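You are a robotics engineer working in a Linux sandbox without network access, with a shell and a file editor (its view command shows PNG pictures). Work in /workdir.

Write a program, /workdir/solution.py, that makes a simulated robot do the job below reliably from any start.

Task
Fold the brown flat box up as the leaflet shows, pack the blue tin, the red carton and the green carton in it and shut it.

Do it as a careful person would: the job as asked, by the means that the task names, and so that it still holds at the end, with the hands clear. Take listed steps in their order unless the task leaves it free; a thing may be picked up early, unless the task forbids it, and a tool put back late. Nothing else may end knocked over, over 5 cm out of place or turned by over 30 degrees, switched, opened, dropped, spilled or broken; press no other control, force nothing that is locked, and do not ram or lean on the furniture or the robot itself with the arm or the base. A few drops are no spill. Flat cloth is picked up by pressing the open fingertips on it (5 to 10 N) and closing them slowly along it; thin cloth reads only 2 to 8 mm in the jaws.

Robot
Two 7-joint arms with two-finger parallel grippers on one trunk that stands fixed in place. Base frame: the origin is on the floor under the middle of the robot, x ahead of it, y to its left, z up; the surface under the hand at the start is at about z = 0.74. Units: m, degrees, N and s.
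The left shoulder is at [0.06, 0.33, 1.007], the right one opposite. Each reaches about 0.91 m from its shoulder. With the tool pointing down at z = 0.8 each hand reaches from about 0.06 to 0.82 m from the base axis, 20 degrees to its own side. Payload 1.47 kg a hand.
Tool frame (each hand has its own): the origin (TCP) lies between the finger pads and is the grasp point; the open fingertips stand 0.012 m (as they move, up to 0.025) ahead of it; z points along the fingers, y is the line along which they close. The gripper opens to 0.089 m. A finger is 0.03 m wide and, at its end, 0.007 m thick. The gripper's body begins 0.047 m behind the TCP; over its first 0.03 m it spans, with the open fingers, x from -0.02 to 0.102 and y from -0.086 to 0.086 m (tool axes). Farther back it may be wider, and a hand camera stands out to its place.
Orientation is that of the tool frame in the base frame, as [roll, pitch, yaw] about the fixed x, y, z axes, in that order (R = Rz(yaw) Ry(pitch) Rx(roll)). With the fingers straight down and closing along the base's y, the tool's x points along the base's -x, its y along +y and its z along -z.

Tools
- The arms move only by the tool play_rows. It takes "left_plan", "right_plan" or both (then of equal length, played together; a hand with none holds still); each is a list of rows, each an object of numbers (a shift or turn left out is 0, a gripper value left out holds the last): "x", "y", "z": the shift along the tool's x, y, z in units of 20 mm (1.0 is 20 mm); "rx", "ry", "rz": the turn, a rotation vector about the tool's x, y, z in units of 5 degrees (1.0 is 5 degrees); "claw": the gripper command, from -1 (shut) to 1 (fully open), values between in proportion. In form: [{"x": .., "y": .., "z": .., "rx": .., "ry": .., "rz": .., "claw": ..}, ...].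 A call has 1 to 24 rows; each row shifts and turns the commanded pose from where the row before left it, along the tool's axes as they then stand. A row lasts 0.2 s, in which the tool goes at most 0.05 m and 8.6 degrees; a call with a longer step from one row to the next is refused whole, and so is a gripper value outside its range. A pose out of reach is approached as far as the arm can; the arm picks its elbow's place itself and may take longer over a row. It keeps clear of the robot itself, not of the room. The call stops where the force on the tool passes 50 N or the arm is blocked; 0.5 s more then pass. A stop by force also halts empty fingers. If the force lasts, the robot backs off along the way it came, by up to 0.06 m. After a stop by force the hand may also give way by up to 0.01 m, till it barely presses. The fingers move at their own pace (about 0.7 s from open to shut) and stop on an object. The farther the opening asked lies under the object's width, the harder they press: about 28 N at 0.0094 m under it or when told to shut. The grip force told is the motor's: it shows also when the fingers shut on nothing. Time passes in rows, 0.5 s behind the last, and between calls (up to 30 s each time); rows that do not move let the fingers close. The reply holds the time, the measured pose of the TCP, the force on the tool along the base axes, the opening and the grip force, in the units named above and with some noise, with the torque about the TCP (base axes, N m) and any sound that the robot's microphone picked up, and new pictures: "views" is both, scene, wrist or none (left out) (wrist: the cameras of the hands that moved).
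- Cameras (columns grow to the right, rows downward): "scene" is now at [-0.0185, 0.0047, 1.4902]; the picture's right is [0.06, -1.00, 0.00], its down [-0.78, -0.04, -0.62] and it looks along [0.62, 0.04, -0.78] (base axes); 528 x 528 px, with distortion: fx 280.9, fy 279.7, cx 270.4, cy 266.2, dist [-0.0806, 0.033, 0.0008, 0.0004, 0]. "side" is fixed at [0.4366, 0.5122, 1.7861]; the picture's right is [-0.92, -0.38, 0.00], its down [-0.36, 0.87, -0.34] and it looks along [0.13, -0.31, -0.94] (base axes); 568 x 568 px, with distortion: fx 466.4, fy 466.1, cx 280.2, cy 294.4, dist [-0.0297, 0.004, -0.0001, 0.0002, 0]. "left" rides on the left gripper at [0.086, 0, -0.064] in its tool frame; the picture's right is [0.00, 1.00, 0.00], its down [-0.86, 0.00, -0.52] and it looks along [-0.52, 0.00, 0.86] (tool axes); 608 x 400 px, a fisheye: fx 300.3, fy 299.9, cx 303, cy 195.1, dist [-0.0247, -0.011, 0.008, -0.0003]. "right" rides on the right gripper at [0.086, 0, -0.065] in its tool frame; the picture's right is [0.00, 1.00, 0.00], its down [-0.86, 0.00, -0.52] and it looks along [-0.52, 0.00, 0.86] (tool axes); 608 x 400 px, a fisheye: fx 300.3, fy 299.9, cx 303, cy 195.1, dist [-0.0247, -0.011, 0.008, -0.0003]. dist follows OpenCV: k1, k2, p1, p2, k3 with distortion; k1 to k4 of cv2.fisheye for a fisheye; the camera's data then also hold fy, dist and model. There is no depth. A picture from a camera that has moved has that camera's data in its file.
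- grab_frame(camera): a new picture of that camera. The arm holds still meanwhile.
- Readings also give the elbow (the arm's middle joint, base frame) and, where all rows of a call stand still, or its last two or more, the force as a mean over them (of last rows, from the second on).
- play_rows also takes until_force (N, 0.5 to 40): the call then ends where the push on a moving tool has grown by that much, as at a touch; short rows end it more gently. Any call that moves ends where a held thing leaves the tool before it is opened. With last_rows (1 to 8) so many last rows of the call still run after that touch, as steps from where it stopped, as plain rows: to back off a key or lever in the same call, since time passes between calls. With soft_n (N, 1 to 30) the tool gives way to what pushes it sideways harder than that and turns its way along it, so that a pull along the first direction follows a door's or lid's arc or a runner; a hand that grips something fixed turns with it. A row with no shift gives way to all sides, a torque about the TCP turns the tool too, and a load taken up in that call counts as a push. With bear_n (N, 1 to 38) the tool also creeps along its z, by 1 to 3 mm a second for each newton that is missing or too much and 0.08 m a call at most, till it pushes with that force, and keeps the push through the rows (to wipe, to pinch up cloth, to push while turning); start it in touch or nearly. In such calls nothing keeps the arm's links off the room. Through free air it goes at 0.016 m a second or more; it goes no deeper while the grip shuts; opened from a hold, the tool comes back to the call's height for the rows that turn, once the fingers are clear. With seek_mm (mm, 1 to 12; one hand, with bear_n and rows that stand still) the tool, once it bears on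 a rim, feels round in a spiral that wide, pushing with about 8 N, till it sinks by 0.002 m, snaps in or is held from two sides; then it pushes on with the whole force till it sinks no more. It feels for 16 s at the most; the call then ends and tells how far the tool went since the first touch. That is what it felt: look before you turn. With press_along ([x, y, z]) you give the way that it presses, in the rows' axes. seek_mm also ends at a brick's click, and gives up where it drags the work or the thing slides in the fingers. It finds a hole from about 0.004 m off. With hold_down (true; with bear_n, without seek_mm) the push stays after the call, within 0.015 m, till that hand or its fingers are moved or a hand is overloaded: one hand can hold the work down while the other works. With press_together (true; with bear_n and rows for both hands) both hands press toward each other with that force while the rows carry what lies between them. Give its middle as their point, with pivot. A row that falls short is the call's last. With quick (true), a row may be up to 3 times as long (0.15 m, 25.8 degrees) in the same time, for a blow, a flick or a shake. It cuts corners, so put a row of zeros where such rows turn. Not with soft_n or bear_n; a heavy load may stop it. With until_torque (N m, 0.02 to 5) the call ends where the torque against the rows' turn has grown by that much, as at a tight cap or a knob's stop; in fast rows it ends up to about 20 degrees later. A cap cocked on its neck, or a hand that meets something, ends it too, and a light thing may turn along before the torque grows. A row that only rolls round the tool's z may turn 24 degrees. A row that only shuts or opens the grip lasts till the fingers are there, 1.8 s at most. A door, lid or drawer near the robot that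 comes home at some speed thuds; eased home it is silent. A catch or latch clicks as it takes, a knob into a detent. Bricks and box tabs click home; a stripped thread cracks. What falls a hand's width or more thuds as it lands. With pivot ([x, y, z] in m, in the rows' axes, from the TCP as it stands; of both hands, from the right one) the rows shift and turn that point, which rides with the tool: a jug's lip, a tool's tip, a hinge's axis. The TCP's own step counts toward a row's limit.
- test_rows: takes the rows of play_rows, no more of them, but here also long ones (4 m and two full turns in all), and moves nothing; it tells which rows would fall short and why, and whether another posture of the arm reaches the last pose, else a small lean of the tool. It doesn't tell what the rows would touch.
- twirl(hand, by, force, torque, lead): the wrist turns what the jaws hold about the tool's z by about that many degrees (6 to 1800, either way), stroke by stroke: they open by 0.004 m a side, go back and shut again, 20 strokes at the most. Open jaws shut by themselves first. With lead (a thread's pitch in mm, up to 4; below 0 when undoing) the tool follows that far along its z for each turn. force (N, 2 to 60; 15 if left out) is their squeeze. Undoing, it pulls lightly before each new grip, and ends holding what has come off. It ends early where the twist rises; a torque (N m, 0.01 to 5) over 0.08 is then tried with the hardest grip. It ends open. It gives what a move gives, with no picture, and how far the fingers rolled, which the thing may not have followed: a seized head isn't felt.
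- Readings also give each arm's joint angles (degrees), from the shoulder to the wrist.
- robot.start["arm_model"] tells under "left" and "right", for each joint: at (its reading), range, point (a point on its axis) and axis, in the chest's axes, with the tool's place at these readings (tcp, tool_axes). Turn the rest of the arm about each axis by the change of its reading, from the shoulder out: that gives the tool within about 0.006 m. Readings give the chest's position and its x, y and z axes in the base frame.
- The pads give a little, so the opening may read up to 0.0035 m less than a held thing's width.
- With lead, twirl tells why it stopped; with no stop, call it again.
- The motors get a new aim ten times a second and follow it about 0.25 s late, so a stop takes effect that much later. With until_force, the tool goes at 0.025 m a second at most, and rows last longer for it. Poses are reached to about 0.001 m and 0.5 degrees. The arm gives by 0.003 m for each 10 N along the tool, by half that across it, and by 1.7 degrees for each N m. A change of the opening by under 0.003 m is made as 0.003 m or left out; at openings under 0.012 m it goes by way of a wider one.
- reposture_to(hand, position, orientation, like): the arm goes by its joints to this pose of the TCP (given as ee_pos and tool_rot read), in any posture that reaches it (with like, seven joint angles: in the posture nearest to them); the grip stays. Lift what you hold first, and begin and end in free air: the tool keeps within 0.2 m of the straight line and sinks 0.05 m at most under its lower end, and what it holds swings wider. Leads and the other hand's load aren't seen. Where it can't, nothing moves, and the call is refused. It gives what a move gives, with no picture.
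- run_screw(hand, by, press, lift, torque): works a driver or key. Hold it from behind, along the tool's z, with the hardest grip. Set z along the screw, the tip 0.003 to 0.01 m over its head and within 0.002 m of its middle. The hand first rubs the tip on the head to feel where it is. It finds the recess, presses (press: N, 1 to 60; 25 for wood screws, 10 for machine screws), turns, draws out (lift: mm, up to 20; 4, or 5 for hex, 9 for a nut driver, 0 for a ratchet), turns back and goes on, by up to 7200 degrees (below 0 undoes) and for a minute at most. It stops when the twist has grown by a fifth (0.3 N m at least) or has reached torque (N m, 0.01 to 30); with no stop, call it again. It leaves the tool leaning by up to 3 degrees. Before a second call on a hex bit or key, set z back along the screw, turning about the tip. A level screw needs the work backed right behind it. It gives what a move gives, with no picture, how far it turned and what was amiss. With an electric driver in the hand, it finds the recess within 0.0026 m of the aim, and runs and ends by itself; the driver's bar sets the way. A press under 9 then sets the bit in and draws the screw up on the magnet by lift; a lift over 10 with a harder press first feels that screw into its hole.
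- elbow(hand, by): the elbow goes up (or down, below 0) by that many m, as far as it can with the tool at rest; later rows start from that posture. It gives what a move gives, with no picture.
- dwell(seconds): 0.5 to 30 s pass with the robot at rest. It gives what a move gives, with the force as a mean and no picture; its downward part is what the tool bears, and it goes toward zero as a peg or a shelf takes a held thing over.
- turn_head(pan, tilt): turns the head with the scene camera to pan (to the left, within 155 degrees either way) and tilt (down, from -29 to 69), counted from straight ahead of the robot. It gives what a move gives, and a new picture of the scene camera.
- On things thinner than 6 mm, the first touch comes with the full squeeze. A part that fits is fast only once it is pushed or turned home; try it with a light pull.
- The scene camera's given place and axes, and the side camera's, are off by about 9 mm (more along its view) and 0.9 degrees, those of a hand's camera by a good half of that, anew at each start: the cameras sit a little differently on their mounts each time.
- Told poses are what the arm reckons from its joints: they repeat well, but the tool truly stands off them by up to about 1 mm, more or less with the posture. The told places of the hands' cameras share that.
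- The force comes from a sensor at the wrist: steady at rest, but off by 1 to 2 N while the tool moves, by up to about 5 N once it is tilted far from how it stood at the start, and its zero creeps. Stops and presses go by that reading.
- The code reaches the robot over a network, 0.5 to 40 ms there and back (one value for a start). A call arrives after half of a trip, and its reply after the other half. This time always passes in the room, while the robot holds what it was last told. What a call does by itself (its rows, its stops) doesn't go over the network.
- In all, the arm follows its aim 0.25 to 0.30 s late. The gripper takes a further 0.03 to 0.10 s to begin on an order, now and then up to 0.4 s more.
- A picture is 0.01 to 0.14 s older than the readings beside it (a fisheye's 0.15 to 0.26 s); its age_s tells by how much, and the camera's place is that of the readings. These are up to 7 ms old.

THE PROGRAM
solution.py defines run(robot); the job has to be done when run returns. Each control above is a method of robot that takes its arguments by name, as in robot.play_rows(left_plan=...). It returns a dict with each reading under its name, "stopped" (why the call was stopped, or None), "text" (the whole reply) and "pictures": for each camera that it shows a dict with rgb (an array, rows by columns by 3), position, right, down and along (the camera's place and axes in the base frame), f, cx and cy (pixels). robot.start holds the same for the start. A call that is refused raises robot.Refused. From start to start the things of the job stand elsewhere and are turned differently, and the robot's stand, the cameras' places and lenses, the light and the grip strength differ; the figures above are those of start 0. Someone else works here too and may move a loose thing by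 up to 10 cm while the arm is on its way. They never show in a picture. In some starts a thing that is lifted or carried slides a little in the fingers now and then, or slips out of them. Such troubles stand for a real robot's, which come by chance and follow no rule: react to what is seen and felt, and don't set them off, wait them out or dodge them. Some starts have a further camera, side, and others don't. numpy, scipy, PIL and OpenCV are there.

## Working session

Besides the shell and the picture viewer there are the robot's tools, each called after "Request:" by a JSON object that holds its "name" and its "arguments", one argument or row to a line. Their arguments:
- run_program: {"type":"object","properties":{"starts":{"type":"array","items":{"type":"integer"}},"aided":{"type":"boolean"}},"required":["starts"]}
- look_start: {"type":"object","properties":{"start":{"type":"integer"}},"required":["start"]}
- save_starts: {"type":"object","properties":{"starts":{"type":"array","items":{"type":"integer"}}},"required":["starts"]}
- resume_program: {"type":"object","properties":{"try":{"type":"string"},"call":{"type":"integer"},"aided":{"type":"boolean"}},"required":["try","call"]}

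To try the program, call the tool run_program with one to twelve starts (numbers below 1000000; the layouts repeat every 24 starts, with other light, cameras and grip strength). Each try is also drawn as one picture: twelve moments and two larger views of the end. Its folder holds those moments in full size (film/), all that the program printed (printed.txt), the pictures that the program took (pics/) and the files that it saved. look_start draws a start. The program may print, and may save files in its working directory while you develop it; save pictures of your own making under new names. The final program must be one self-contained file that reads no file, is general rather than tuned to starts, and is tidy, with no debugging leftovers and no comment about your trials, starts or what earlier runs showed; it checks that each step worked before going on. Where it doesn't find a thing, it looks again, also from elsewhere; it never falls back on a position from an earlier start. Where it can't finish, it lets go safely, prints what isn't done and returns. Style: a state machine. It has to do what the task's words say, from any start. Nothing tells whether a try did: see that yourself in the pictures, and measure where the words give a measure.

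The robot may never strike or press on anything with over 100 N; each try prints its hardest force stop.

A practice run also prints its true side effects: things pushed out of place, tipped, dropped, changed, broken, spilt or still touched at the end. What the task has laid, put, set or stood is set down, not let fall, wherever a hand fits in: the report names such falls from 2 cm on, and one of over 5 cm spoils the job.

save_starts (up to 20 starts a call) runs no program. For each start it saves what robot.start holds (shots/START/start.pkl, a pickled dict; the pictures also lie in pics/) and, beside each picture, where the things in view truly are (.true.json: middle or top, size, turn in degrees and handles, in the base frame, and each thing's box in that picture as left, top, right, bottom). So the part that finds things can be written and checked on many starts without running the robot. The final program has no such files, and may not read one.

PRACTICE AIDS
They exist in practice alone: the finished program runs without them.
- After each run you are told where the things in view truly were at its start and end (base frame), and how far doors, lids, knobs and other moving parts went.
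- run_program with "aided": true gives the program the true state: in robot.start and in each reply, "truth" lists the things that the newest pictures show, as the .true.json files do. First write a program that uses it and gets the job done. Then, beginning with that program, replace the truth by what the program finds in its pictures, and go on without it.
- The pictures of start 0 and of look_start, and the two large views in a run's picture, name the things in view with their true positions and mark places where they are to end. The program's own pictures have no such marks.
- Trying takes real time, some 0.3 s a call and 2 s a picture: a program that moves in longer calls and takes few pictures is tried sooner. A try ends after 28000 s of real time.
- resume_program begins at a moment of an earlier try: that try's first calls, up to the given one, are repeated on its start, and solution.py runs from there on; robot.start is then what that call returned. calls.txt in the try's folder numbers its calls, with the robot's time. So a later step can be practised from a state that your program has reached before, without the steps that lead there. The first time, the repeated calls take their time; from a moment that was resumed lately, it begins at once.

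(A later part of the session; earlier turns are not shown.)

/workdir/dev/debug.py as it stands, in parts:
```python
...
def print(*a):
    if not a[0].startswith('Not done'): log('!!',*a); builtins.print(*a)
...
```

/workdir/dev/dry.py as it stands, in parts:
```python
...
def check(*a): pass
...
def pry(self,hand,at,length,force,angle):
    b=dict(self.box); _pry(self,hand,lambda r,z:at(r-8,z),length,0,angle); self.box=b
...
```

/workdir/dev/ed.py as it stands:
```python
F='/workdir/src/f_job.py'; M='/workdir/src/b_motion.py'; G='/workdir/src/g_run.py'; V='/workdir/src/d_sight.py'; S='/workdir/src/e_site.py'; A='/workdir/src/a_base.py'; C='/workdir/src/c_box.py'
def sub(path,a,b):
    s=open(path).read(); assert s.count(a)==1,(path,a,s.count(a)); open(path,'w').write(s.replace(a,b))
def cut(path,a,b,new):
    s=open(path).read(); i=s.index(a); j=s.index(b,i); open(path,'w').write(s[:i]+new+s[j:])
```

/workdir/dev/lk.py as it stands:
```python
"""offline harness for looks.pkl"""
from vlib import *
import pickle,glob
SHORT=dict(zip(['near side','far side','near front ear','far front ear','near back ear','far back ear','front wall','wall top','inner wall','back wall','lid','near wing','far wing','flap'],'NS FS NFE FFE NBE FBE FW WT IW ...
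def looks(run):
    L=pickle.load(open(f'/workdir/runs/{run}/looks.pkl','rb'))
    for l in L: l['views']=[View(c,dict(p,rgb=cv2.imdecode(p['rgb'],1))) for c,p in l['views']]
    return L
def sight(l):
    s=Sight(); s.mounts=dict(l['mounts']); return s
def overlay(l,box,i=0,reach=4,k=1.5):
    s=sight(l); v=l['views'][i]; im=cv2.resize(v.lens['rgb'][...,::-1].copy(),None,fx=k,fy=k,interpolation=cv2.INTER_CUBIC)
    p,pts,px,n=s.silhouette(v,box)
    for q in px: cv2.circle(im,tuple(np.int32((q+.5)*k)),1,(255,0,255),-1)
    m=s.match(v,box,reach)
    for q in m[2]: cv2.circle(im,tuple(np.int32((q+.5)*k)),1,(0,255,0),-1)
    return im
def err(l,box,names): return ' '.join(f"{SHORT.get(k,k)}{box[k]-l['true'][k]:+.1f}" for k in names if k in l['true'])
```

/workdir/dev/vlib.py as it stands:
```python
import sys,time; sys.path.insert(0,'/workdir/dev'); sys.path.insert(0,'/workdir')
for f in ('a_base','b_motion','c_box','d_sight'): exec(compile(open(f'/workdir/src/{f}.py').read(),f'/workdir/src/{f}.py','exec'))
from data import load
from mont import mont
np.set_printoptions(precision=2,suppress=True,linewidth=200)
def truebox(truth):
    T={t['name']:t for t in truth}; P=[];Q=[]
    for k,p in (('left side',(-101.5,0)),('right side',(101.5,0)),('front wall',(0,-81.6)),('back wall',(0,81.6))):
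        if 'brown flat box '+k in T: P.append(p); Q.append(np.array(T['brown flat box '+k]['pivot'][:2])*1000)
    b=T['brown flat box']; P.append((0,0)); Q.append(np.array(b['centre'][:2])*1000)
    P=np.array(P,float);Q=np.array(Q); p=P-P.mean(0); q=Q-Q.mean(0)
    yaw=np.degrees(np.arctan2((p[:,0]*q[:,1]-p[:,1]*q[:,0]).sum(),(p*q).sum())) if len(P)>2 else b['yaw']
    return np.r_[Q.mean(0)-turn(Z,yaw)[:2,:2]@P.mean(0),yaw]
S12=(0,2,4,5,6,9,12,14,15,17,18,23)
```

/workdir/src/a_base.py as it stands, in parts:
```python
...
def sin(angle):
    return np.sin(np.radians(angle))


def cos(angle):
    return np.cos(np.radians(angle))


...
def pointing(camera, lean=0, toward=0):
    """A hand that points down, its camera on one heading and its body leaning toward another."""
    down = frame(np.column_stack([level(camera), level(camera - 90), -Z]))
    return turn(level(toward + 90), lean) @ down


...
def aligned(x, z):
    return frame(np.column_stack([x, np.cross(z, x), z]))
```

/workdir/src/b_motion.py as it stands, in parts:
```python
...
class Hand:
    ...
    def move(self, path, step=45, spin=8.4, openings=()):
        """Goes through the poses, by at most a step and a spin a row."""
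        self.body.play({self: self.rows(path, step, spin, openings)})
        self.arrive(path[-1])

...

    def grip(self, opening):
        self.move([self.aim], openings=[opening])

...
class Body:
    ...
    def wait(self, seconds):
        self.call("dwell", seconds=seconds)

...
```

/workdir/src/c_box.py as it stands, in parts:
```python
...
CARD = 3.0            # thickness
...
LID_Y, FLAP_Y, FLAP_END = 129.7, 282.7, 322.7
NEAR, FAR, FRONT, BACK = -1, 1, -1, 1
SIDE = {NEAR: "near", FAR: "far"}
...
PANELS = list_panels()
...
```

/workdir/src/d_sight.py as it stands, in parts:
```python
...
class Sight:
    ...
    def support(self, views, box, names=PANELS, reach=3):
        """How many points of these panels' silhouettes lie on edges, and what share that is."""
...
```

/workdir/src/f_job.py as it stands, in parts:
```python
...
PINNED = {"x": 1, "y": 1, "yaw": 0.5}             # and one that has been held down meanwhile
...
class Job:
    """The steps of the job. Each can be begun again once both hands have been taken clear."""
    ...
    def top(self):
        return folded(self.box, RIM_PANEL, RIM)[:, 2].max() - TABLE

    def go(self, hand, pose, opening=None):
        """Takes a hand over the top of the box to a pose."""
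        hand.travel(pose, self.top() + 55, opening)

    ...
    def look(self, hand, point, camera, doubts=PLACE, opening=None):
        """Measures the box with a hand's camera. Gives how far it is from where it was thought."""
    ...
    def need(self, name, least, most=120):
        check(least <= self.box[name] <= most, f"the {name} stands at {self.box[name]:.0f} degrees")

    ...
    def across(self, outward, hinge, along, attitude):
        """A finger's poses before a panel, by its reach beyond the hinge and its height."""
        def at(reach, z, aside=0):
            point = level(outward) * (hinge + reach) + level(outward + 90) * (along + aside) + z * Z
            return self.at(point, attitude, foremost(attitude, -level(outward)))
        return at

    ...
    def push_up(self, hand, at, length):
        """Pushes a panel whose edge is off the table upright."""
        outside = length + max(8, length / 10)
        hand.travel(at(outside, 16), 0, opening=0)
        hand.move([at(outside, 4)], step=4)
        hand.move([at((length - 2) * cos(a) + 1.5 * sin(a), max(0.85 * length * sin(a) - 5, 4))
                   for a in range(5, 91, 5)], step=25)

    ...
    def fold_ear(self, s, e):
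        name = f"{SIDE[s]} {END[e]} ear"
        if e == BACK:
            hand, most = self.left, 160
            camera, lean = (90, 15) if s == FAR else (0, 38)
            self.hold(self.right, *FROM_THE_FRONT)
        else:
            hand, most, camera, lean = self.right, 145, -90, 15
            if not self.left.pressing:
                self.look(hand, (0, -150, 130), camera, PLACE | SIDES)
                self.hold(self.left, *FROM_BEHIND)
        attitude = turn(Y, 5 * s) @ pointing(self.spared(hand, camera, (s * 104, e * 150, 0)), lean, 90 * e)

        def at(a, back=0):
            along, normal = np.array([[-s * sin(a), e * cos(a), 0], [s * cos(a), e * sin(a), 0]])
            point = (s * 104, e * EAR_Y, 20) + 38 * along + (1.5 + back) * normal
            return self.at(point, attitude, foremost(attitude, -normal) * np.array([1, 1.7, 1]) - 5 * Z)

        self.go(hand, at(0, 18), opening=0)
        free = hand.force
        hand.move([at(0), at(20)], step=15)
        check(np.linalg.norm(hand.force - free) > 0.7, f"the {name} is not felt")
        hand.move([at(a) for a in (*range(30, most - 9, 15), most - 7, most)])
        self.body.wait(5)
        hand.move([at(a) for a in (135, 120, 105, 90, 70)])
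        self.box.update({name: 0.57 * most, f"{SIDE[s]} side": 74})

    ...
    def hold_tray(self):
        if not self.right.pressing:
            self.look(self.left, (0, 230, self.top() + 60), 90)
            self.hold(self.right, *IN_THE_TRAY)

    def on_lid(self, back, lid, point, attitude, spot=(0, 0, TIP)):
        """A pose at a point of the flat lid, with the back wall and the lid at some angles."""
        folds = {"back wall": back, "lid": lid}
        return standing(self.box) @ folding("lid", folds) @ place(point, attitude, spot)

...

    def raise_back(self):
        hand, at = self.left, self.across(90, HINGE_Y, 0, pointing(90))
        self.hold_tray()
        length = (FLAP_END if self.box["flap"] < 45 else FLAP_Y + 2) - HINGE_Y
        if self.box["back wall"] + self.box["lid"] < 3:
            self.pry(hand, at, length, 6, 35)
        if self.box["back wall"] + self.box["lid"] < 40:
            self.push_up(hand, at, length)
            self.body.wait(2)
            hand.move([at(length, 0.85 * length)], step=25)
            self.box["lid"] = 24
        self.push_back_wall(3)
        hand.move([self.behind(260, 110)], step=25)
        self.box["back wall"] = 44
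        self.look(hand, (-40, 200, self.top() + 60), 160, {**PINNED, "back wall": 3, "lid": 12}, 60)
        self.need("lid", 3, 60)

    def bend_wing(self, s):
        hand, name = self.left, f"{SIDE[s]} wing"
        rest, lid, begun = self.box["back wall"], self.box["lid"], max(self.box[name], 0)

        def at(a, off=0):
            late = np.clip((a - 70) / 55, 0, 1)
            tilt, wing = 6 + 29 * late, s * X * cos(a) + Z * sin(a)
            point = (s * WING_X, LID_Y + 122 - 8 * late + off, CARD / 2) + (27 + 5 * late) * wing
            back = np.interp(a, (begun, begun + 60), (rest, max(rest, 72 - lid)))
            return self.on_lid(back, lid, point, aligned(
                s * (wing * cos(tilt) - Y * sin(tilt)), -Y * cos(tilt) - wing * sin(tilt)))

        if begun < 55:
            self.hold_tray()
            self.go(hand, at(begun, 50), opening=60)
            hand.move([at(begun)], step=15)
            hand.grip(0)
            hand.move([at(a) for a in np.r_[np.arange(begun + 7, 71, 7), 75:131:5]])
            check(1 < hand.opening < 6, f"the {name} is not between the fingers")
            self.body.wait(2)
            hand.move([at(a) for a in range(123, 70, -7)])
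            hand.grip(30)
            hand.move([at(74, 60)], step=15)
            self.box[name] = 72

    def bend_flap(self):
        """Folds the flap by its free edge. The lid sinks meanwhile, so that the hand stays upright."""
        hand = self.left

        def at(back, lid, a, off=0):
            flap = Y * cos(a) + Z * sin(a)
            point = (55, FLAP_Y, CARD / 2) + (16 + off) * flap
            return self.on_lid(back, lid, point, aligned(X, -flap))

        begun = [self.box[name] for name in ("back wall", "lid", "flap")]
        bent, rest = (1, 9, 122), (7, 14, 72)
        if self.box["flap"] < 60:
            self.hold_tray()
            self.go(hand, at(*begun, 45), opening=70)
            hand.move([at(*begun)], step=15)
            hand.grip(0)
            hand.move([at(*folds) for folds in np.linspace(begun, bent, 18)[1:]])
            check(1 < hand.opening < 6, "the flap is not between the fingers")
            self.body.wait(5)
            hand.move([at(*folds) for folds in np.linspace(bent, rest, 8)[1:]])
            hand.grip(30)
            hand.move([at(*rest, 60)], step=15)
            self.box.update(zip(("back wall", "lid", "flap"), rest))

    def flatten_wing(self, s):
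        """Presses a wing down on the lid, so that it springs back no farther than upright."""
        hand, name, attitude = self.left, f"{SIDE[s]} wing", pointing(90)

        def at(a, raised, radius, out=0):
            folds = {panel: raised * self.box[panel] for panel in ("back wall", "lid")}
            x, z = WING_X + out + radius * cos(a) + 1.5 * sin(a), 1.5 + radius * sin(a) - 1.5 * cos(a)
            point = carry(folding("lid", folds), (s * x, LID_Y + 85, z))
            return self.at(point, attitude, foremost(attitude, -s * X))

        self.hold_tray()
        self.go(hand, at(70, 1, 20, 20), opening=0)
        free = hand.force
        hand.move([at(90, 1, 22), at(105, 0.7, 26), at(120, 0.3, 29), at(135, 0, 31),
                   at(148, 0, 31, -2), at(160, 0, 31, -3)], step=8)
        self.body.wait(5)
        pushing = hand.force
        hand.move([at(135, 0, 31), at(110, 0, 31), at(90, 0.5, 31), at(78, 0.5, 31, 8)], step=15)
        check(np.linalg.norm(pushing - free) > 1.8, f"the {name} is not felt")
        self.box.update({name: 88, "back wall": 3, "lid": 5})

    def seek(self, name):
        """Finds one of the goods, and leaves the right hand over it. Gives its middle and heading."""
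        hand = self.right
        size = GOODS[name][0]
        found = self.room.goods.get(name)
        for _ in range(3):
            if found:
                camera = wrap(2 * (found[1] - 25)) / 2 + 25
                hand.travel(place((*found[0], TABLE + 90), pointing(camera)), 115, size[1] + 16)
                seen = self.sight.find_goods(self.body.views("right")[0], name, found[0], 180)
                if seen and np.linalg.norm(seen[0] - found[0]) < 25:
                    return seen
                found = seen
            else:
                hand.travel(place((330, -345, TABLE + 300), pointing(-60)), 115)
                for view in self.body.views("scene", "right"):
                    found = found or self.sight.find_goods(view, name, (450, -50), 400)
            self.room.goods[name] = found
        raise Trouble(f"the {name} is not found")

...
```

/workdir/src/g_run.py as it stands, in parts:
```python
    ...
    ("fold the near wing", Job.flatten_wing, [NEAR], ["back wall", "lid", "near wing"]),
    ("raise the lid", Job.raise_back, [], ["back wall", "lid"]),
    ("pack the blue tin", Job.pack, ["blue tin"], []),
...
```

```bash
cd /workdir/dev && cat > /tmp/e.py <<'EOF'
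from ed import *
sub(M,'''    def grip(self, opening):''','''    def weigh(self, seconds=1):
        """The mean force on the hand while it rests for a while."""
        self.body.wait(seconds)
        return self.force

    def grip(self, opening):''')
sub(F,'''        hand.move([at((length - 2) * cos(a) + 1.5 * sin(a), max(0.85 * length * sin(a) - 5, 4))
''','''        hand.move([at((0.98 * length - 1) * cos(a) + 1.5 * sin(a), max(0.85 * length * sin(a) - 5, 4))
''')
sub(F,'''            hand, most = self.left, 160
            camera, lean = (90, 15) if s == FAR else (0, 38)
''','''            hand = self.left
            most, camera, lean = (168, 90, 15) if s == FAR else (160, 0, 38)
''')
sub(F,'''        free = hand.force
        hand.move([at(0), at(20)], step=15)
        check(np.linalg.norm(hand.force - free) > 0.7, f"the {name} is not felt")
''','''        free = hand.weigh()
        hand.move([at(0), at(20)], step=15)
        check(np.linalg.norm(hand.weigh() - free) > 0.4, f"the {name} is not felt")
''')
sub(F,'''self.box.update({name: 0.57 * most, f"{SIDE[s]} side": 74})''','''self.box.update({name: 93 if e == BACK else 81, f"{SIDE[s]} side": 74})''')
cut(F,'    def raise_back(self):','    def bend_wing','''    def steer_lid(self, most, rest):
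        """Takes the flap by its free edge, and by it brings the back wall, the lid and the flap
        to some angles for a while. Lets go at the angles to which they spring back."""
        hand, names = self.left, ("back wall", "lid", "flap")

        def at(back, lid, flap, off=0):
            along = Y * cos(flap) + Z * sin(flap)
            point = (30, FLAP_Y, CARD / 2) + (16 + off) * along
            return self.on_lid(back, lid, point, aligned(X, -along))

        begun = [self.box[name] for name in names]
        self.hold_tray()
        self.go(hand, at(*begun, 45), opening=70)
        hand.move([at(*begun)], step=15)
        hand.grip(0)
        hand.move([at(*folds) for folds in np.linspace(begun, most, 21)[1:]])
        check(1 < hand.opening < 6, "the flap is not between the fingers")
        self.body.wait(5)
        hand.move([at(*folds) for folds in np.linspace(most, rest, 11)[1:]])
        hand.grip(30)
        hand.move([at(*rest, 60)], step=15)
        self.box.update(zip(names, rest))

    def see_lid(self):
        self.look(self.left, (-40, 200, self.top() + 60), 160, {**PINNED, "back wall": 3, "lid": 12}, 60)

    def raise_back(self):
        """Gets the lid's end off the table, then lifts the back wall upright by it."""
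        hand, length = self.left, FLAP_END - LID_Y
        at = self.across(90, LID_Y, 0, pointing(90))
        self.hold_tray()
        if self.box["back wall"] + self.box["lid"] < 15:
            self.pry(hand, at, length, 7, 55)
        if self.box["back wall"] + self.box["lid"] < 30:
            self.push_up(hand, at, length)
            hand.move([at(70, 150), at(170, 160)], step=25)
            self.box["lid"] = 40
            self.see_lid()
            self.need("lid", 28, 60)
        self.steer_lid((88, 8, 0), (42, 18, 0))
        self.see_lid()
        self.need("lid", 3, 40)

''')
cut(F,'    def bend_flap(self):','    def flatten_wing','''    def bend_flap(self):
        """The lid sinks while the flap is folded, so that the hand stays upright."""
        if self.box["flap"] < 60:
            self.steer_lid((1, 9, 122), (7, 14, 72))

''')
sub(F,'''    def seek(self, name):''','''    def raise_lid(self):
        """Stands the lid up again, which the folding of the wings has laid back."""
        self.steer_lid((64, 6, 68), (32, 8, 70))
        self.see_lid()
        self.need("lid", -5, 30)

    def seek(self, name):''')
sub(G,'("raise the lid", Job.raise_back','("raise the lid", Job.raise_lid')
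EOF
PYTHONPATH=. python3 /tmp/e.py && python3 dry.py | tail -14 && python3 t5.py
```

```text
10 roll the front wall over   t 53 gap(26, 2, 8, 21) lim(27, 'l', 4, 22) err(0, 'r', 31) jump(14, 'r', 7, 1)
11 slide the tray             t 12 gap(28, 2, 9, 1) lim(28, 'l', 4, 1) err(0, 'r', 5) jump(8, 'l', 7, 1)
12 raise the back wall        t 64 gap(69, 2, 11, 18) lim(15, 'l', 7, 14) err(0, 'r', 5) jump(11, 'l', 7, 15)
13 bend the near wing         t 20 gap(91, 8, 10, 4) lim(9, 'l', 4, 2) err(0, 'l', 7) jump(10, 'l', 7, 5)
14 bend the far wing          t 19 gap(36, 6, 9, 4) lim(30, 'l', 4, 1) err(0, 'l', 7) jump(10, 'l', 7, 1)
15 fold the flap              t 21 gap(81, 11, 10, 4) lim(38, 'l', 4, 5) err(0, 'l', 7) jump(6, 'l', 7, 5)
16 fold the far wing          t 14 gap(189, 8, 8, 2) lim(42, 'l', 4, 1) err(0, 'l', 3) jump(8, 'l', 7, 1)
17 fold the near wing         t 13 gap(179, 8, 8, 2) lim(6, 'l', 4, 1) err(0, 'l', 3) jump(12, 'l', 2, 1)
18 raise the lid              t 27 gap(40, 10, 11, 4) lim(10, 'l', 4, 1) err(0, 'l', 8) jump(11, 'l', 7, 1)
19 pack the blue tin          t 21 gap(97, 1, 10, 11) lim(12, 'l', 7, 7) err(0, 'r', 11) jump(10, 'r', 4, 8)
20 pack the red carton        t 16 gap(99, 1, 9, 1) lim(34, 'r', 4, 2) err(0, 'r', 10) jump(10, 'r', 4, 1)
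21 pack the green carton      t 16 gap(148, 1, 10, 10) lim(31, 'r', 4, 3) err(0, 'r', 10) jump(9, 'r', 4, 7)
22 shut the lid               t 59 gap(81, 3, 0, 17) lim(17, 'l', 7, 23) err(0, 'r', 21) jump(9, 'r', 7, 15)
2.4257819652557373
0 [508. 230.  -3.] [548. 120.   0.] [28, 30]  3:g(13,6,5,16) 3.4s
2 [508. 220.  -3.] [548. 120.   3.] [26, 28]  3:g(13,6,5,16) 3.0s
4 [356. 260.   3.] [412.  50.   0.] [22, 11]  3:g(12,6,5,16) 5:l4=7@1 6:j(28,l,1,3) 10:l4=8@22 13:l4=6@2 17:l4=5@1 18:l4=9@1 19:r4=7@4 4.3s
5 [476. 110.   0.] [476. 110.   0.] [32, 37]  3:g(16,6,5,16) 4.5s
6 [364. 280.   6.] [428. 100.  -3.] [20, 28]  1:g(10,22,6,12) 3:g(13,6,5,16) 5:l4=8@1 10:l4=9@20 17:l4=8@1 3.8s
9 [364. 300.  12.] [436.  70.  -3.] [20, 28]  1:g(19,22,6,12) 3:g(13,6,5,16) 5:l4=6@1 10:l4=8@22 3.9s
12 [364. 300.   9.] [412. 120.  -6.] [24, 28]  3:g(13,6,5,16) 5:l4=8@3 10:l4=8@22 17:l4=7@1 4.1s
14 [364. 300.   9.] [404.  90.  -9.] [25, 24]  3:g(13,6,5,16) 5:l4=8@3 10:l4=8@22 17:l4=8@1 3.8s
15 [348. 280.   6.] [452.  80.   3.] [20, 33]  3:g(13,6,5,16) 5:l4=6@3 6:j(26,l,1,3) 10:l4=7@20 11:l4=9@1 17:l4=9@1 3.9s
17 [364. 300.   9.] [404. 130.  -6.] [26, 24]  3:l7=9@18 3:g(13,6,5,16) 5:l4=8@3 10:l4=8@22 17:l4=6@1 4.2s
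18 [452. 220.   6.] [452. 190.   3.] [30, 54]  3:g(13,6,5,16) 4.2s
23 [380. 280.   6.] [468. 110.   6.] [32, 28]  3:g(13,6,5,16) 6:j(31,l,3,3) 18:l7=9@8 4.1s
```

```bash
cd /workdir && ./B tries=2 from=041_start16:12
```

```text
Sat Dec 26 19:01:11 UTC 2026
resume 041_start16 call 151
```

Request:
{"name": "resume_program", "arguments": {
  "try": "041_start16",
  "call": 151,
  "aided": true
}}

```text
start 16: the program ran to its end; ended at 569 s after 120 calls; force stops 0; side effects: none; picture: runs/042_start16/film.png
truly, at the start (base frame, m): brown flat box middle [0.449, 0.211, 0.741], turned 0.0 degrees; blue tin middle [0.43, -0.228, 0.755], turned -11.0 degrees; brown flat box inside top [0.449, 0.213, 0.743], turned 0.0 degrees; red carton middle [0.449, -0.146, 0.756], turned -16.0 degrees; green carton middle [0.467, -0.07, 0.755], turned -16.0 degrees; goods board middle [0.448, -0.152, 0.743], turned -13.0 degrees; brown flat box left side middle [0.323, 0.211, 0.741], turned to 0.0 degrees (shut 90.0, open 0.0); brown flat box front wall middle [0.449, 0.105, 0.741], turned to -0.0 degrees (shut 90.0, open 0.0); brown flat box back wall middle [0.449, 0.317, 0.741], turned to -0.0 degrees (shut 90.0, open 0.0); brown flat box wall top middle [0.449, 0.078, 0.741], turned to -0.0 degrees (shut 90.0, open 0.0); brown flat box left front ear middle [0.323, 0.104, 0.741], turned to -0.0 degrees (shut 90.0, open 0.0); brown flat box left back ear middle [0.324, 0.316, 0.741], turned to 0.0 degrees (shut 90.0, open 0.0); brown flat box inner wall middle [0.449, 0.051, 0.741], turned to 0.0 degrees (shut 90.0, open 0.0); brown flat box right side middle [0.575, 0.211, 0.741], turned to 0.0 degrees (shut 90.0, open 0.0); brown flat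 box right front ear middle [0.574, 0.103, 0.741], turned to -0.0 degrees (shut 90.0, open 0.0); brown flat box right back ear middle [0.574, 0.316, 0.741], turned to 0.0 degrees (shut 90.0, open 0.0)
truly, at the end (base frame, m): brown flat box middle [0.452, 0.19, 0.741], turned 4.0 degrees; blue tin middle [0.43, -0.229, 0.755], turned -11.0 degrees; brown flat box inside top [0.452, 0.192, 0.743], turned 4.0 degrees; red carton middle [0.449, -0.146, 0.756], turned -16.0 degrees; green carton middle [0.467, -0.07, 0.755], turned -16.0 degrees; brown flat box left lid wing middle [0.342, 0.376, 0.801], turned to 93.0 degrees (shut 90.0, open 0.0); brown flat box lid flap middle [0.433, 0.457, 0.835], turned to 65.4 degrees (shut 90.0, open 0.0); brown flat box lid middle [0.438, 0.388, 0.783], turned to 14.5 degrees (shut 90.0, open 0.0); brown flat box left back ear middle [0.372, 0.262, 0.766], turned to 92.6 degrees (shut 90.0, open 0.0); brown flat box right lid wing middle [0.535, 0.39, 0.801], turned to 89.4 degrees (shut 90.0, open 0.0); brown flat box left side middle [0.35, 0.183, 0.766], turned to 89.1 degrees (shut 90.0, open 0.0); brown flat box back wall middle [0.444, 0.295, 0.746], turned to 10.5 degrees (shut 90.0, open 0.0); brown flat box right back ear middle [0.521, 0.275, 0.766], turned to 87.6 degrees (shut 90.0, open 0.0); brown flat box wall top middle [0.457, 0.112, 0.79], turned to 81.7 degrees (shut 90.0, open 0.0); brown flat box left front ear middle [0.385, 0.107, 0.766], turned to 89.6 degrees (shut 90.0, open 0.0); goods board middle [0.448, -0.152, 0.743], turned -13.0 degrees
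truly, parts that move: brown flat box left side turns from 90 (shut) to 0 (open) degrees: 0 at the start, 0 to 134.3 on the way, 89.1 at the end; brown flat box front wall turns from 90 (shut) to 0 (open) degrees: -0 at the start, -0 to 90.6 on the way, 89.5 at the end; brown flat box back wall turns from 90 (shut) to 0 (open) degrees: -0 at the start, -0.7 to 76.8 on the way, 10.5 at the end; brown flat box wall top turns from 90 (shut) to 0 (open) degrees: -0 at the start, -0 to 82.2 on the way, 81.7 at the end; brown flat box left front ear turns from 90 (shut) to 0 (open) degrees: -0 at the start, -0.4 to 140.3 on the way, 89.6 at the end; brown flat box left back ear turns from 90 (shut) to 0 (open) degrees: 0 at the start, -0.4 to 159 on the way, 92.6 at the end; brown flat box inner wall turns from 90 (shut) to 0 (open) degrees: 0 at the start, -2.3 to 124 on the way, 97.4 at the end; brown flat box right side turns from 90 (shut) to 0 (open) degrees: 0 at the start, 0 to 135.1 on the way, 88.8 at the end
Trouble in 'pack the blue tin': something is in the way
Trouble in 'pack the blue tin': the box is not found
```

```bash
cd /workdir && ./LL 042 12 22 | head -130
```

```text
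## /workdir/runs/042_start16
== 12 raise the back wall call 151 try 0 real 996
152 move/travel t314 L[1. 229.7 111.7] F[-0.3 -0.2 0. ] |
LOOK 0 84/0.68 x 452>452.4(+0.3) y 190>187.8(+0.0) yaw 3>3.4(+0.0)
155 move/travel t320 R[-3.8 -0.7 82.5] F[-0.3 0.1 -0.2] | box[-0.1 0.1 -0.1]
156 move/travel t322 R[0.8 -0.2 15.2] F[0.1 -0. -0.1] |
157 feel/hold t323 R[0.7 0.4 8.1] F[-0.1 -0.1 0.6] TOUCH |
158 press/hold t324 R[0.5 -0.1 7.1] F[-7.2 -5.2 27.9] |
159 press/hold t326 R[0.6 -0.1 7.2] F[-3.4 -2.6 28.3] |
160 press/hold t327 R[0.5 -0. 7.2] F[-3.2 -3. 30.6] |
161 press/hold t328 R[0.5 -0. 7.2] F[0.5 -0. 28.6] |
162 move/travel t330 L[-0.5 345.6 12. ] F[-0.4 -0.2 0.2] |
163 move/pry t332 L[-0.7 345.4 0. ] F[-3.2 -1.1 5.5] |
164 move/pry t334 L[-0.2 337.2 0.3] F[-0.5 3.9 1.8] |
165 move/pry t335 L[-0.3 337.2 0.4] F[-0.5 7.1 1.4] |
166 move/pry t340 L[-0.2 255.1 157.3] F[-0.8 5.2 5.7] | FL=3
167 move/pry t341 L[-0.1 345.7 157.5] F[-0.1 0. 0.2] | FL=1
168 move/travel t343 L[-0. 357.1 16. ] F[-0.3 0. 0.1] |
169 move/push_up t344 L[0.2 356.9 4.2] F[-0. -0.1 0.1] |
170 move/push_up t349 L[-0.3 146.7 158.7] F[-0.5 0.5 0.3] | BW=10 LID=79
171 move/raise_ba t351 L[-0.4 314.9 160.1] F[-0.4 0. 0.1] | BW=0
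172 move/travel t354 L[-39.6 200.2 188.6] F[-0.3 0.1 -0.1] w60.5 |
LOOK 1 120/0.60 x 452>452.5(-0.1) y 188>187.7(-0.3) yaw 3>3.5(+0.2) BW 0>0.3(+0.2) LID 40>32.1(-47.0)
175 move/travel t360 L[30.1 315. 119.3] F[0.2 -0.3 0.3] w70.3 |
176 move/steer_li t361 L[30. 277.5 94.9] F[0.2 -0.2 0.2] w70.3 |
177 move/grip t363 L[30.1 272.3 92.2] F[0.2 -0.1 -0.2] w2.8 | FL=-0
178 move/steer_li t367 L[29.4 66.4 215.2] F[-0.9 1.7 -10.3] w3.2 | BW=76 FL=-3
179 wait/steer_li t373 l[29.6 66.4 215.5] F[-0.3 1.4 -10.4] w3.2 r[0.2 0.2 7.2] F[0. -1.1 29.1] |
180 move/steer_li t375 L[30.2 201.6 180.9] F[-3.1 -2.9 -4.3] w3.2 | BW=42 FL=-0
181 move/grip t377 L[30.9 201.3 180.7] F[-0.1 -0.1 0.2] w30.1 | BW=36
182 move/steer_li t378 L[29.8 231.8 231.5] F[-0.2 -0.1 0.2] w30.1 |
183 move/travel t383 L[-40.1 200.5 263.7] F[-0.3 0. 0. ] w59.8 |
LOOK 2 127/0.59 x 453>452.4(-0.2) y 188>187.7(-0.9) yaw 4>3.4(-0.1) BW 42>36.6(+0.3) LID 18>26.1(-53.0)
== 13 bend the near wing call 185 try 0 real 1255
186 move/travel t390 L[-124.6 200.6 185.8] F[-0.2 0. 0. ] w59.8 |
187 move/bend_win t391 L[-124.8 177.6 141.2] F[-0.2 -0.3 0.3] w59.8 |
188 move/grip t392 L[-125.1 175.7 138.5] F[-0.1 -0.3 0.3] w2.8 |
189 move/bend_win t397 L[-78.3 126.5 150.7] F[-7.9 -0.4 1.6] w3.8 | BW=32 LID=48 NW=129 box[ 1.2 2.1 -0.7]
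190 wait/bend_win t400 l[-77.6 126.7 150.6] F[-6. 0.1 0.7] w3.8 r[1.5 1.9 7.6] F[2.7 2. 28.1] |
191 move/bend_win t402 L[-102.2 129.2 161.1] F[3.6 3.3 1.3] w3.2 | BW=48 NW=74
192 move/grip t403 L[-102.5 128.9 160.9] F[-0.2 -0.1 0.1] w30.1 | BW=36 NW=71
193 move/bend_win t405 L[-105.4 146. 216.2] F[-0.2 0. 0.1] w30.1 |
== 14 bend the far wing call 193 try 0 real 1330
194 move/travel t408 L[124.1 200.2 186.6] F[-0.2 0.1 0.2] w59.8 |
195 move/bend_win t409 L[123.9 177.3 141.9] F[-0.2 -0.1 0. ] w59.8 |
196 move/grip t411 L[124. 175.9 139.1] F[1.4 0.7 0.5] w2.8 |
197 move/bend_win t416 L[79.2 126.6 154.6] F[9.2 0.8 0.9] w3.8 | BW=34 FWG=128 FL=-9 box[-1.8 4.4 1.1]
198 wait/bend_win t418 l[78.5 126.9 154.5] F[7. 1.1 1.7] w3.8 r[-1.5 3.9 7.4] F[-1.3 2.6 29.6] |
199 move/bend_win t420 L[102. 130.5 159.5] F[-7. 4. 2.4] w3.2 | BW=44 FWG=74 FL=-1
200 move/grip t422 L[101.9 130.3 159.4] F[-0.3 -0.2 0.1] w30.1 | BW=37 FWG=71
201 move/bend_win t424 L[104. 146.6 216.9] F[-0.4 -0.2 0.1] w30.1 |
== 15 fold the flap call 201 try 0 real 1402
202 move/travel t427 L[29.7 221. 226. ] F[-0.1 -0.1 0. ] w70.0 |
203 move/steer_li t428 L[29.5 200.9 185.4] F[-0.3 -0.1 0.1] w70.0 |
204 move/grip t430 L[29.6 198.1 180.3] F[-0.9 -0. -0.1] w3.2 | BW=33
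205 move/steer_li t434 L[29.7 272.5 41.6] F[1. 4.3 1.6] w3.2 | BW=1 LID=11 FL=122 box[-0.5 3.7 0.3]
206 wait/steer_li t440 l[29.3 272.3 40.5] F[-0. 4.8 1.2] w2.8 r[-0.2 3.1 7.7] F[0.1 2. 29.1] |
207 move/steer_li t442 L[29.8 272.2 78. ] F[-1.1 3.5 1.9] w3.2 | LID=23 FL=70
208 move/grip t444 L[29.5 272. 77.4] F[-0.1 0.1 -0.1] w30.1 | BW=4
209 move/steer_li t445 L[29.9 268.2 138.2] F[-0.4 0.3 -0.1] w30.1 |
== 16 fold the far wing call 209 try 0 real 1482
210 move/travel t449 L[131.8 202.1 54.9] F[-0.5 0.1 0. ] |
211 move/flatten_ t452 L[73.9 214.5 16.3] F[2.9 1. 2.8] | BW=0 LID=-0 FWG=152
212 wait/flatten_ t458 l[73.6 214.5 15.8] F[2.5 0.9 2.6] r[-0.5 2.7 7.6] F[-0.4 1.4 29.5] |
213 move/flatten_ t460 L[120. 207. 49.7] F[-0.3 0.3 0.3] | BW=3 FWG=90
== 17 fold the near wing call 213 try 0 real 1529
214 move/travel t462 L[-132.7 211. 34.5] F[-0.3 0. 0. ] |
215 move/flatten_ t465 L[-72.5 214.1 14.6] F[-3.4 -0.5 2.6] | BW=0 NW=159
216 wait/flatten_ t471 l[-72. 214.2 14.6] F[-2. -1.1 2.2] r[-0.3 2.6 7.6] F[-0.2 1.5 29.5] |
217 move/flatten_ t472 L[-119.7 212.8 39.1] F[-0.5 0. 0.2] | BW=3 NW=93
== 18 raise the lid call 217 try 0 real 1570
218 move/travel t476 L[30.6 292.1 91.4] F[-0.4 0.1 0.1] w70.0 |
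219 move/steer_li t477 L[30. 284. 46.6] F[-0.5 0. 0.1] w70.0 | LID=6
220 move/grip t478 L[30.7 285.8 41.4] F[-0.3 2.6 0.5] w2.8 |
221 move/steer_li t483 L[29.4 143. 197.5] F[3.7 -1.9 -6.9] w3.2 | BW=54 LID=21 FL=62
222 wait/steer_li t488 l[29.2 142.9 197.5] F[2.4 -1.7 -5.6] w3.2 r[-0.9 3. 7.6] F[-1.1 1.3 29.9] |
223 move/steer_li t491 L[29.3 233.9 140.4] F[-1.4 -1. -1.2] w3.2 | BW=23 FL=65
224 move/grip t492 L[30.1 233.9 140.6] F[-0.5 -0.2 0. ] w30.1 | BW=11
225 move/steer_li t493 L[30.3 213.5 197. ] F[0.3 0.1 -0.1] w30.1 |
226 move/travel t499 L[-40. 200.2 225.5] F[-0.1 -0.2 0.1] w59.8 q[30 -31 -34 138 -18 70 170] |
LOOK 3 82/0.34 x 452>451.1(-0.3) y 188>189.1(-1.9) yaw 3>4.1(+0.2) BW 32>32.0(+21.3) LID 8>2.5(-18.2)
== 19 pack the blue tin call 228 try 0 real 1669
229 releas/travel t502 R[3.2 -1.1 16.7] F[0. 0. -0.2] | box[ 0.8 1. -0.2]
230 move/travel t505 R[-45.5 -419.7 96.1] F[-0.1 0.1 -0.1] w72.1 | LID=15
GOODS blue tin [ 428.3 -228.2 -10.9] [-1.7 -0.2 0.1]
233 move/pack t507 R[-51.3 -415.1 35.7] F[0.1 -0. 0. ] w72.1 |
234 feel/pack t510 R[-51.8 -415.4 6.4] F[-0.2 -0.3 0.3] w72.1 TOUCH |
235 move/pack t511 R[-52.8 -414.3 17.9] F[-0.1 0. -0.3] w72.1 |
236 move/grip t513 R[-52.6 -414.1 14.2] F[-0.1 0. -0.2] w56.0 |
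237 move/travel t517 L[30.1 224.3 219.8] F[-0.2 -0.2 0.1] w88.9 |
LOOK 5 95/0.41 x 451>451.4(-0.4) y 189>197.9(+7.6) yaw 4>4.6(+0.6) BW 32>28.0(+17.4) LID 3>-0.6(-15.2)
240 move/travel t521 R[-0.5 39.9 64.2] F[-0.3 -0.1 -1.2] w56.0 | box[-0.3 -7.7 -0.7]
241 feel/set_down t523 R[-0.4 40. 54.1] F[0.6 -0.1 -0.2] w56.0 TOUCH |
!! Trouble in 'pack the blue tin': something is in the way
242 move/travel t526 R[-56.8 -424. 44.6] F[0.1 0.1 -1.4] w56.0 |
243 feel/set_down t529 R[-56.6 -423.8 14.6] F[0.2 -0.4 -0.4] w56.0 TOUCH |
244 move/grip t530 R[-56.6 -423.7 15.9] F[-0. -0.2 -0.1] w62.3 |
245 move/set_down t532 R[-57. -423.1 106.3] F[-0. -0.1 -0.3] w62.3 |
LOOK 6 225/0.30 x 445>452.1(+0.4) y 185>189.2(-1.1) yaw 5>3.7(-0.3)
!! Trouble in 'pack the blue tin': the box is not found
END {'NS': 89, 'FS': 89, 'NFE': 90, 'FFE': 90, 'NBE': 93, 'FBE': 88, 'FW': 90, 'WT': 82, 'IW': 97, 'BW': 10, 'LID': 14, 'NW': 93, 'FWG': 89, 'FL': 65} real 1842
```

View /workdir/runs/042_start16/film.png

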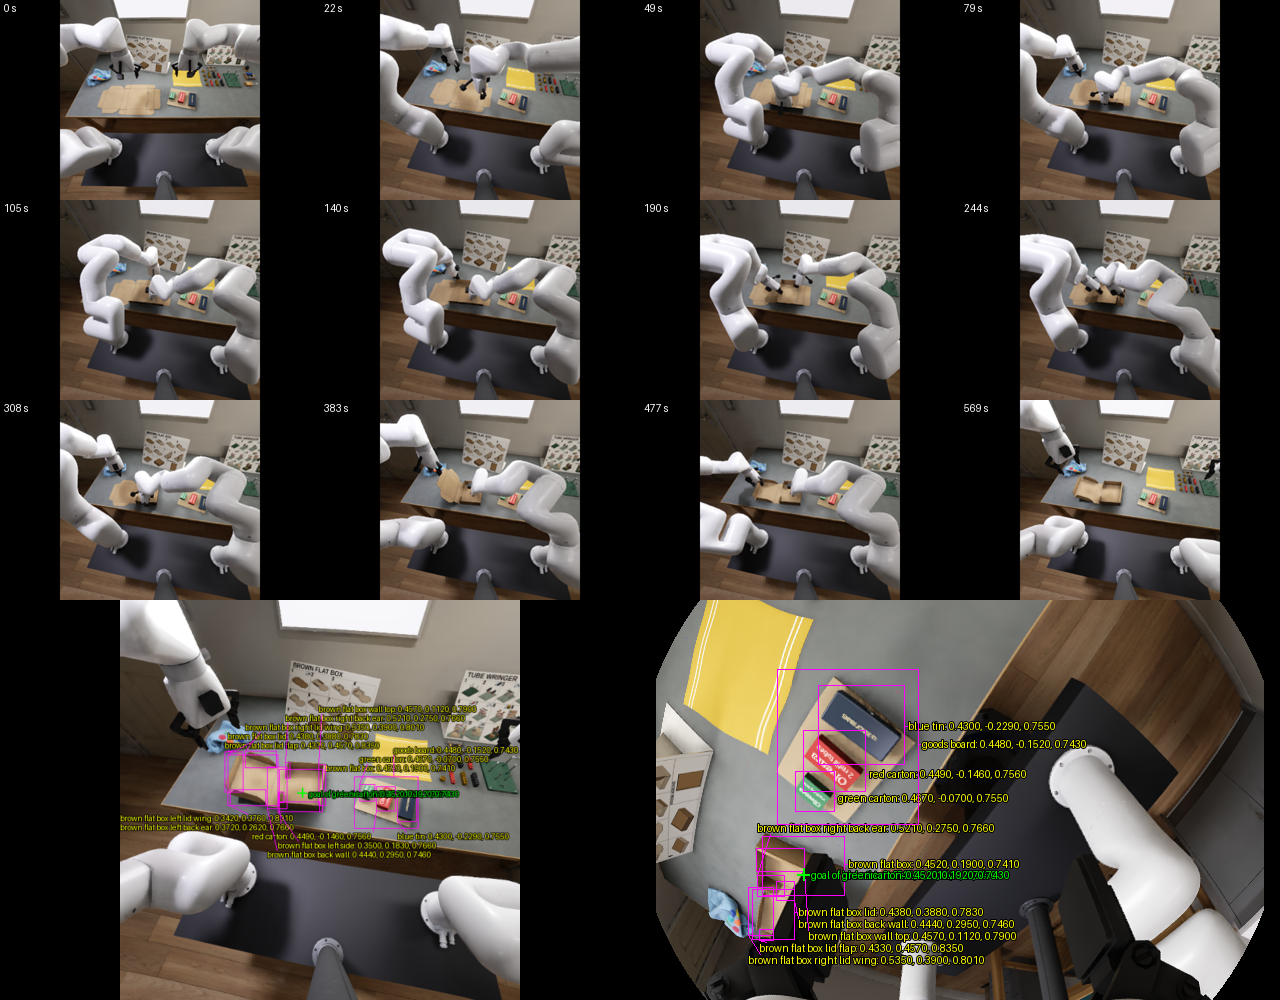

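```bash
cd /workdir/dev && cat > t11.py <<'EOF'
from lk import *
L=looks('042_start16'); ims=[]
for i in (1,2,3,5):
    l=L[i]; b=dict(l['box']); 
    if i in(3,5): b.update({k:l['true'][k] for k in('x','y','yaw')}); b.update({'back wall':10.5,'lid':14.5,'flap':65,'near wing':93,'far wing':89})
    ims.append(overlay(l,b,k=1.1)); s=sight(l); print(i,s.support(l['views'],b))
cv2.imwrite('/workdir/v/a.png',np.vstack([np.hstack(ims[:2]),np.hstack(ims[2:])]))
EOF
python3 t11.py
```

```text
1 (np.int64(120), np.float64(0.6030150753768844))
2 (np.int64(127), np.float64(0.5906976744186047))
3 (np.int64(109), np.float64(0.4342629482071713))
5 (np.int64(85), np.float64(0.31954887218045114))
```

View /workdir/v/a.png

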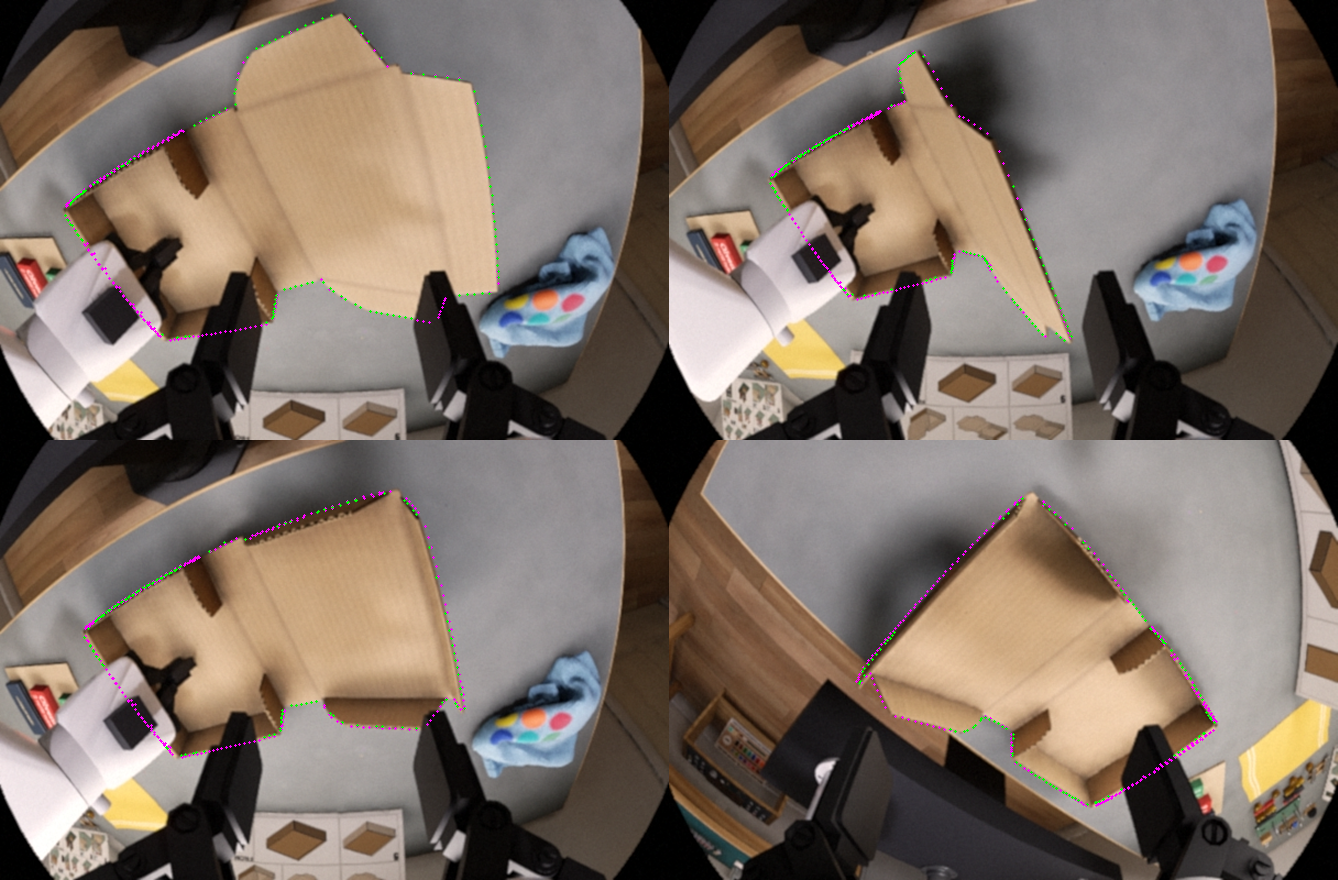

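```bash
cd /workdir/dev && cat > t11.py <<'EOF'
from lk import *
L=looks('042_start16'); l=L[5]; b=dict(l['box'])
b.update({k:l['true'][k] for k in('x','y','yaw')}); b.update({'back wall':10.5,'lid':14.5,'flap':65,'near wing':93,'far wing':89})
im=overlay(l,b,k=3)[130:1050,520:1550]
v=l['views'][0]; w=cv2.resize(np.uint8(np.clip(v.warmth*900+60,0,255)),None,fx=3,fy=3)[130:1050,520:1550]
cv2.imwrite('/workdir/v/a.png',np.hstack([im,cv2.resize(np.dstack([w]*3),(620,920))]))
s=sight(l)
for n in PANELS: print(n,s.support([v],b,[n]),end='; ')
EOF
python3 t11.py
```

```text
floor (np.int64(1), np.float64(1.0)); front wall (np.int64(1), np.float64(0.05263157894736842)); wall top (np.int64(3), np.float64(0.1111111111111111)); inner wall (np.int64(2), np.float64(0.2857142857142857)); back wall (np.int64(10), np.float64(0.8333333333333334)); lid (np.int64(7), np.float64(0.25925925925925924)); flap (np.int64(6), np.float64(0.17647058823529413)); near side (np.int64(18), np.float64(0.6428571428571429)); near front ear (np.int64(0), np.float64(0.0)); near back ear (np.int64(2), np.float64(0.3333333333333333)); near wing (np.int64(8), np.float64(0.34782608695652173)); far side (np.int64(13), np.float64(0.2765957446808511)); far front ear (np.int64(1), np.float64(0.2)); far back ear (np.int64(5), np.float64(0.8333333333333334)); far wing (np.int64(8), np.float64(0.3333333333333333)); 
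```

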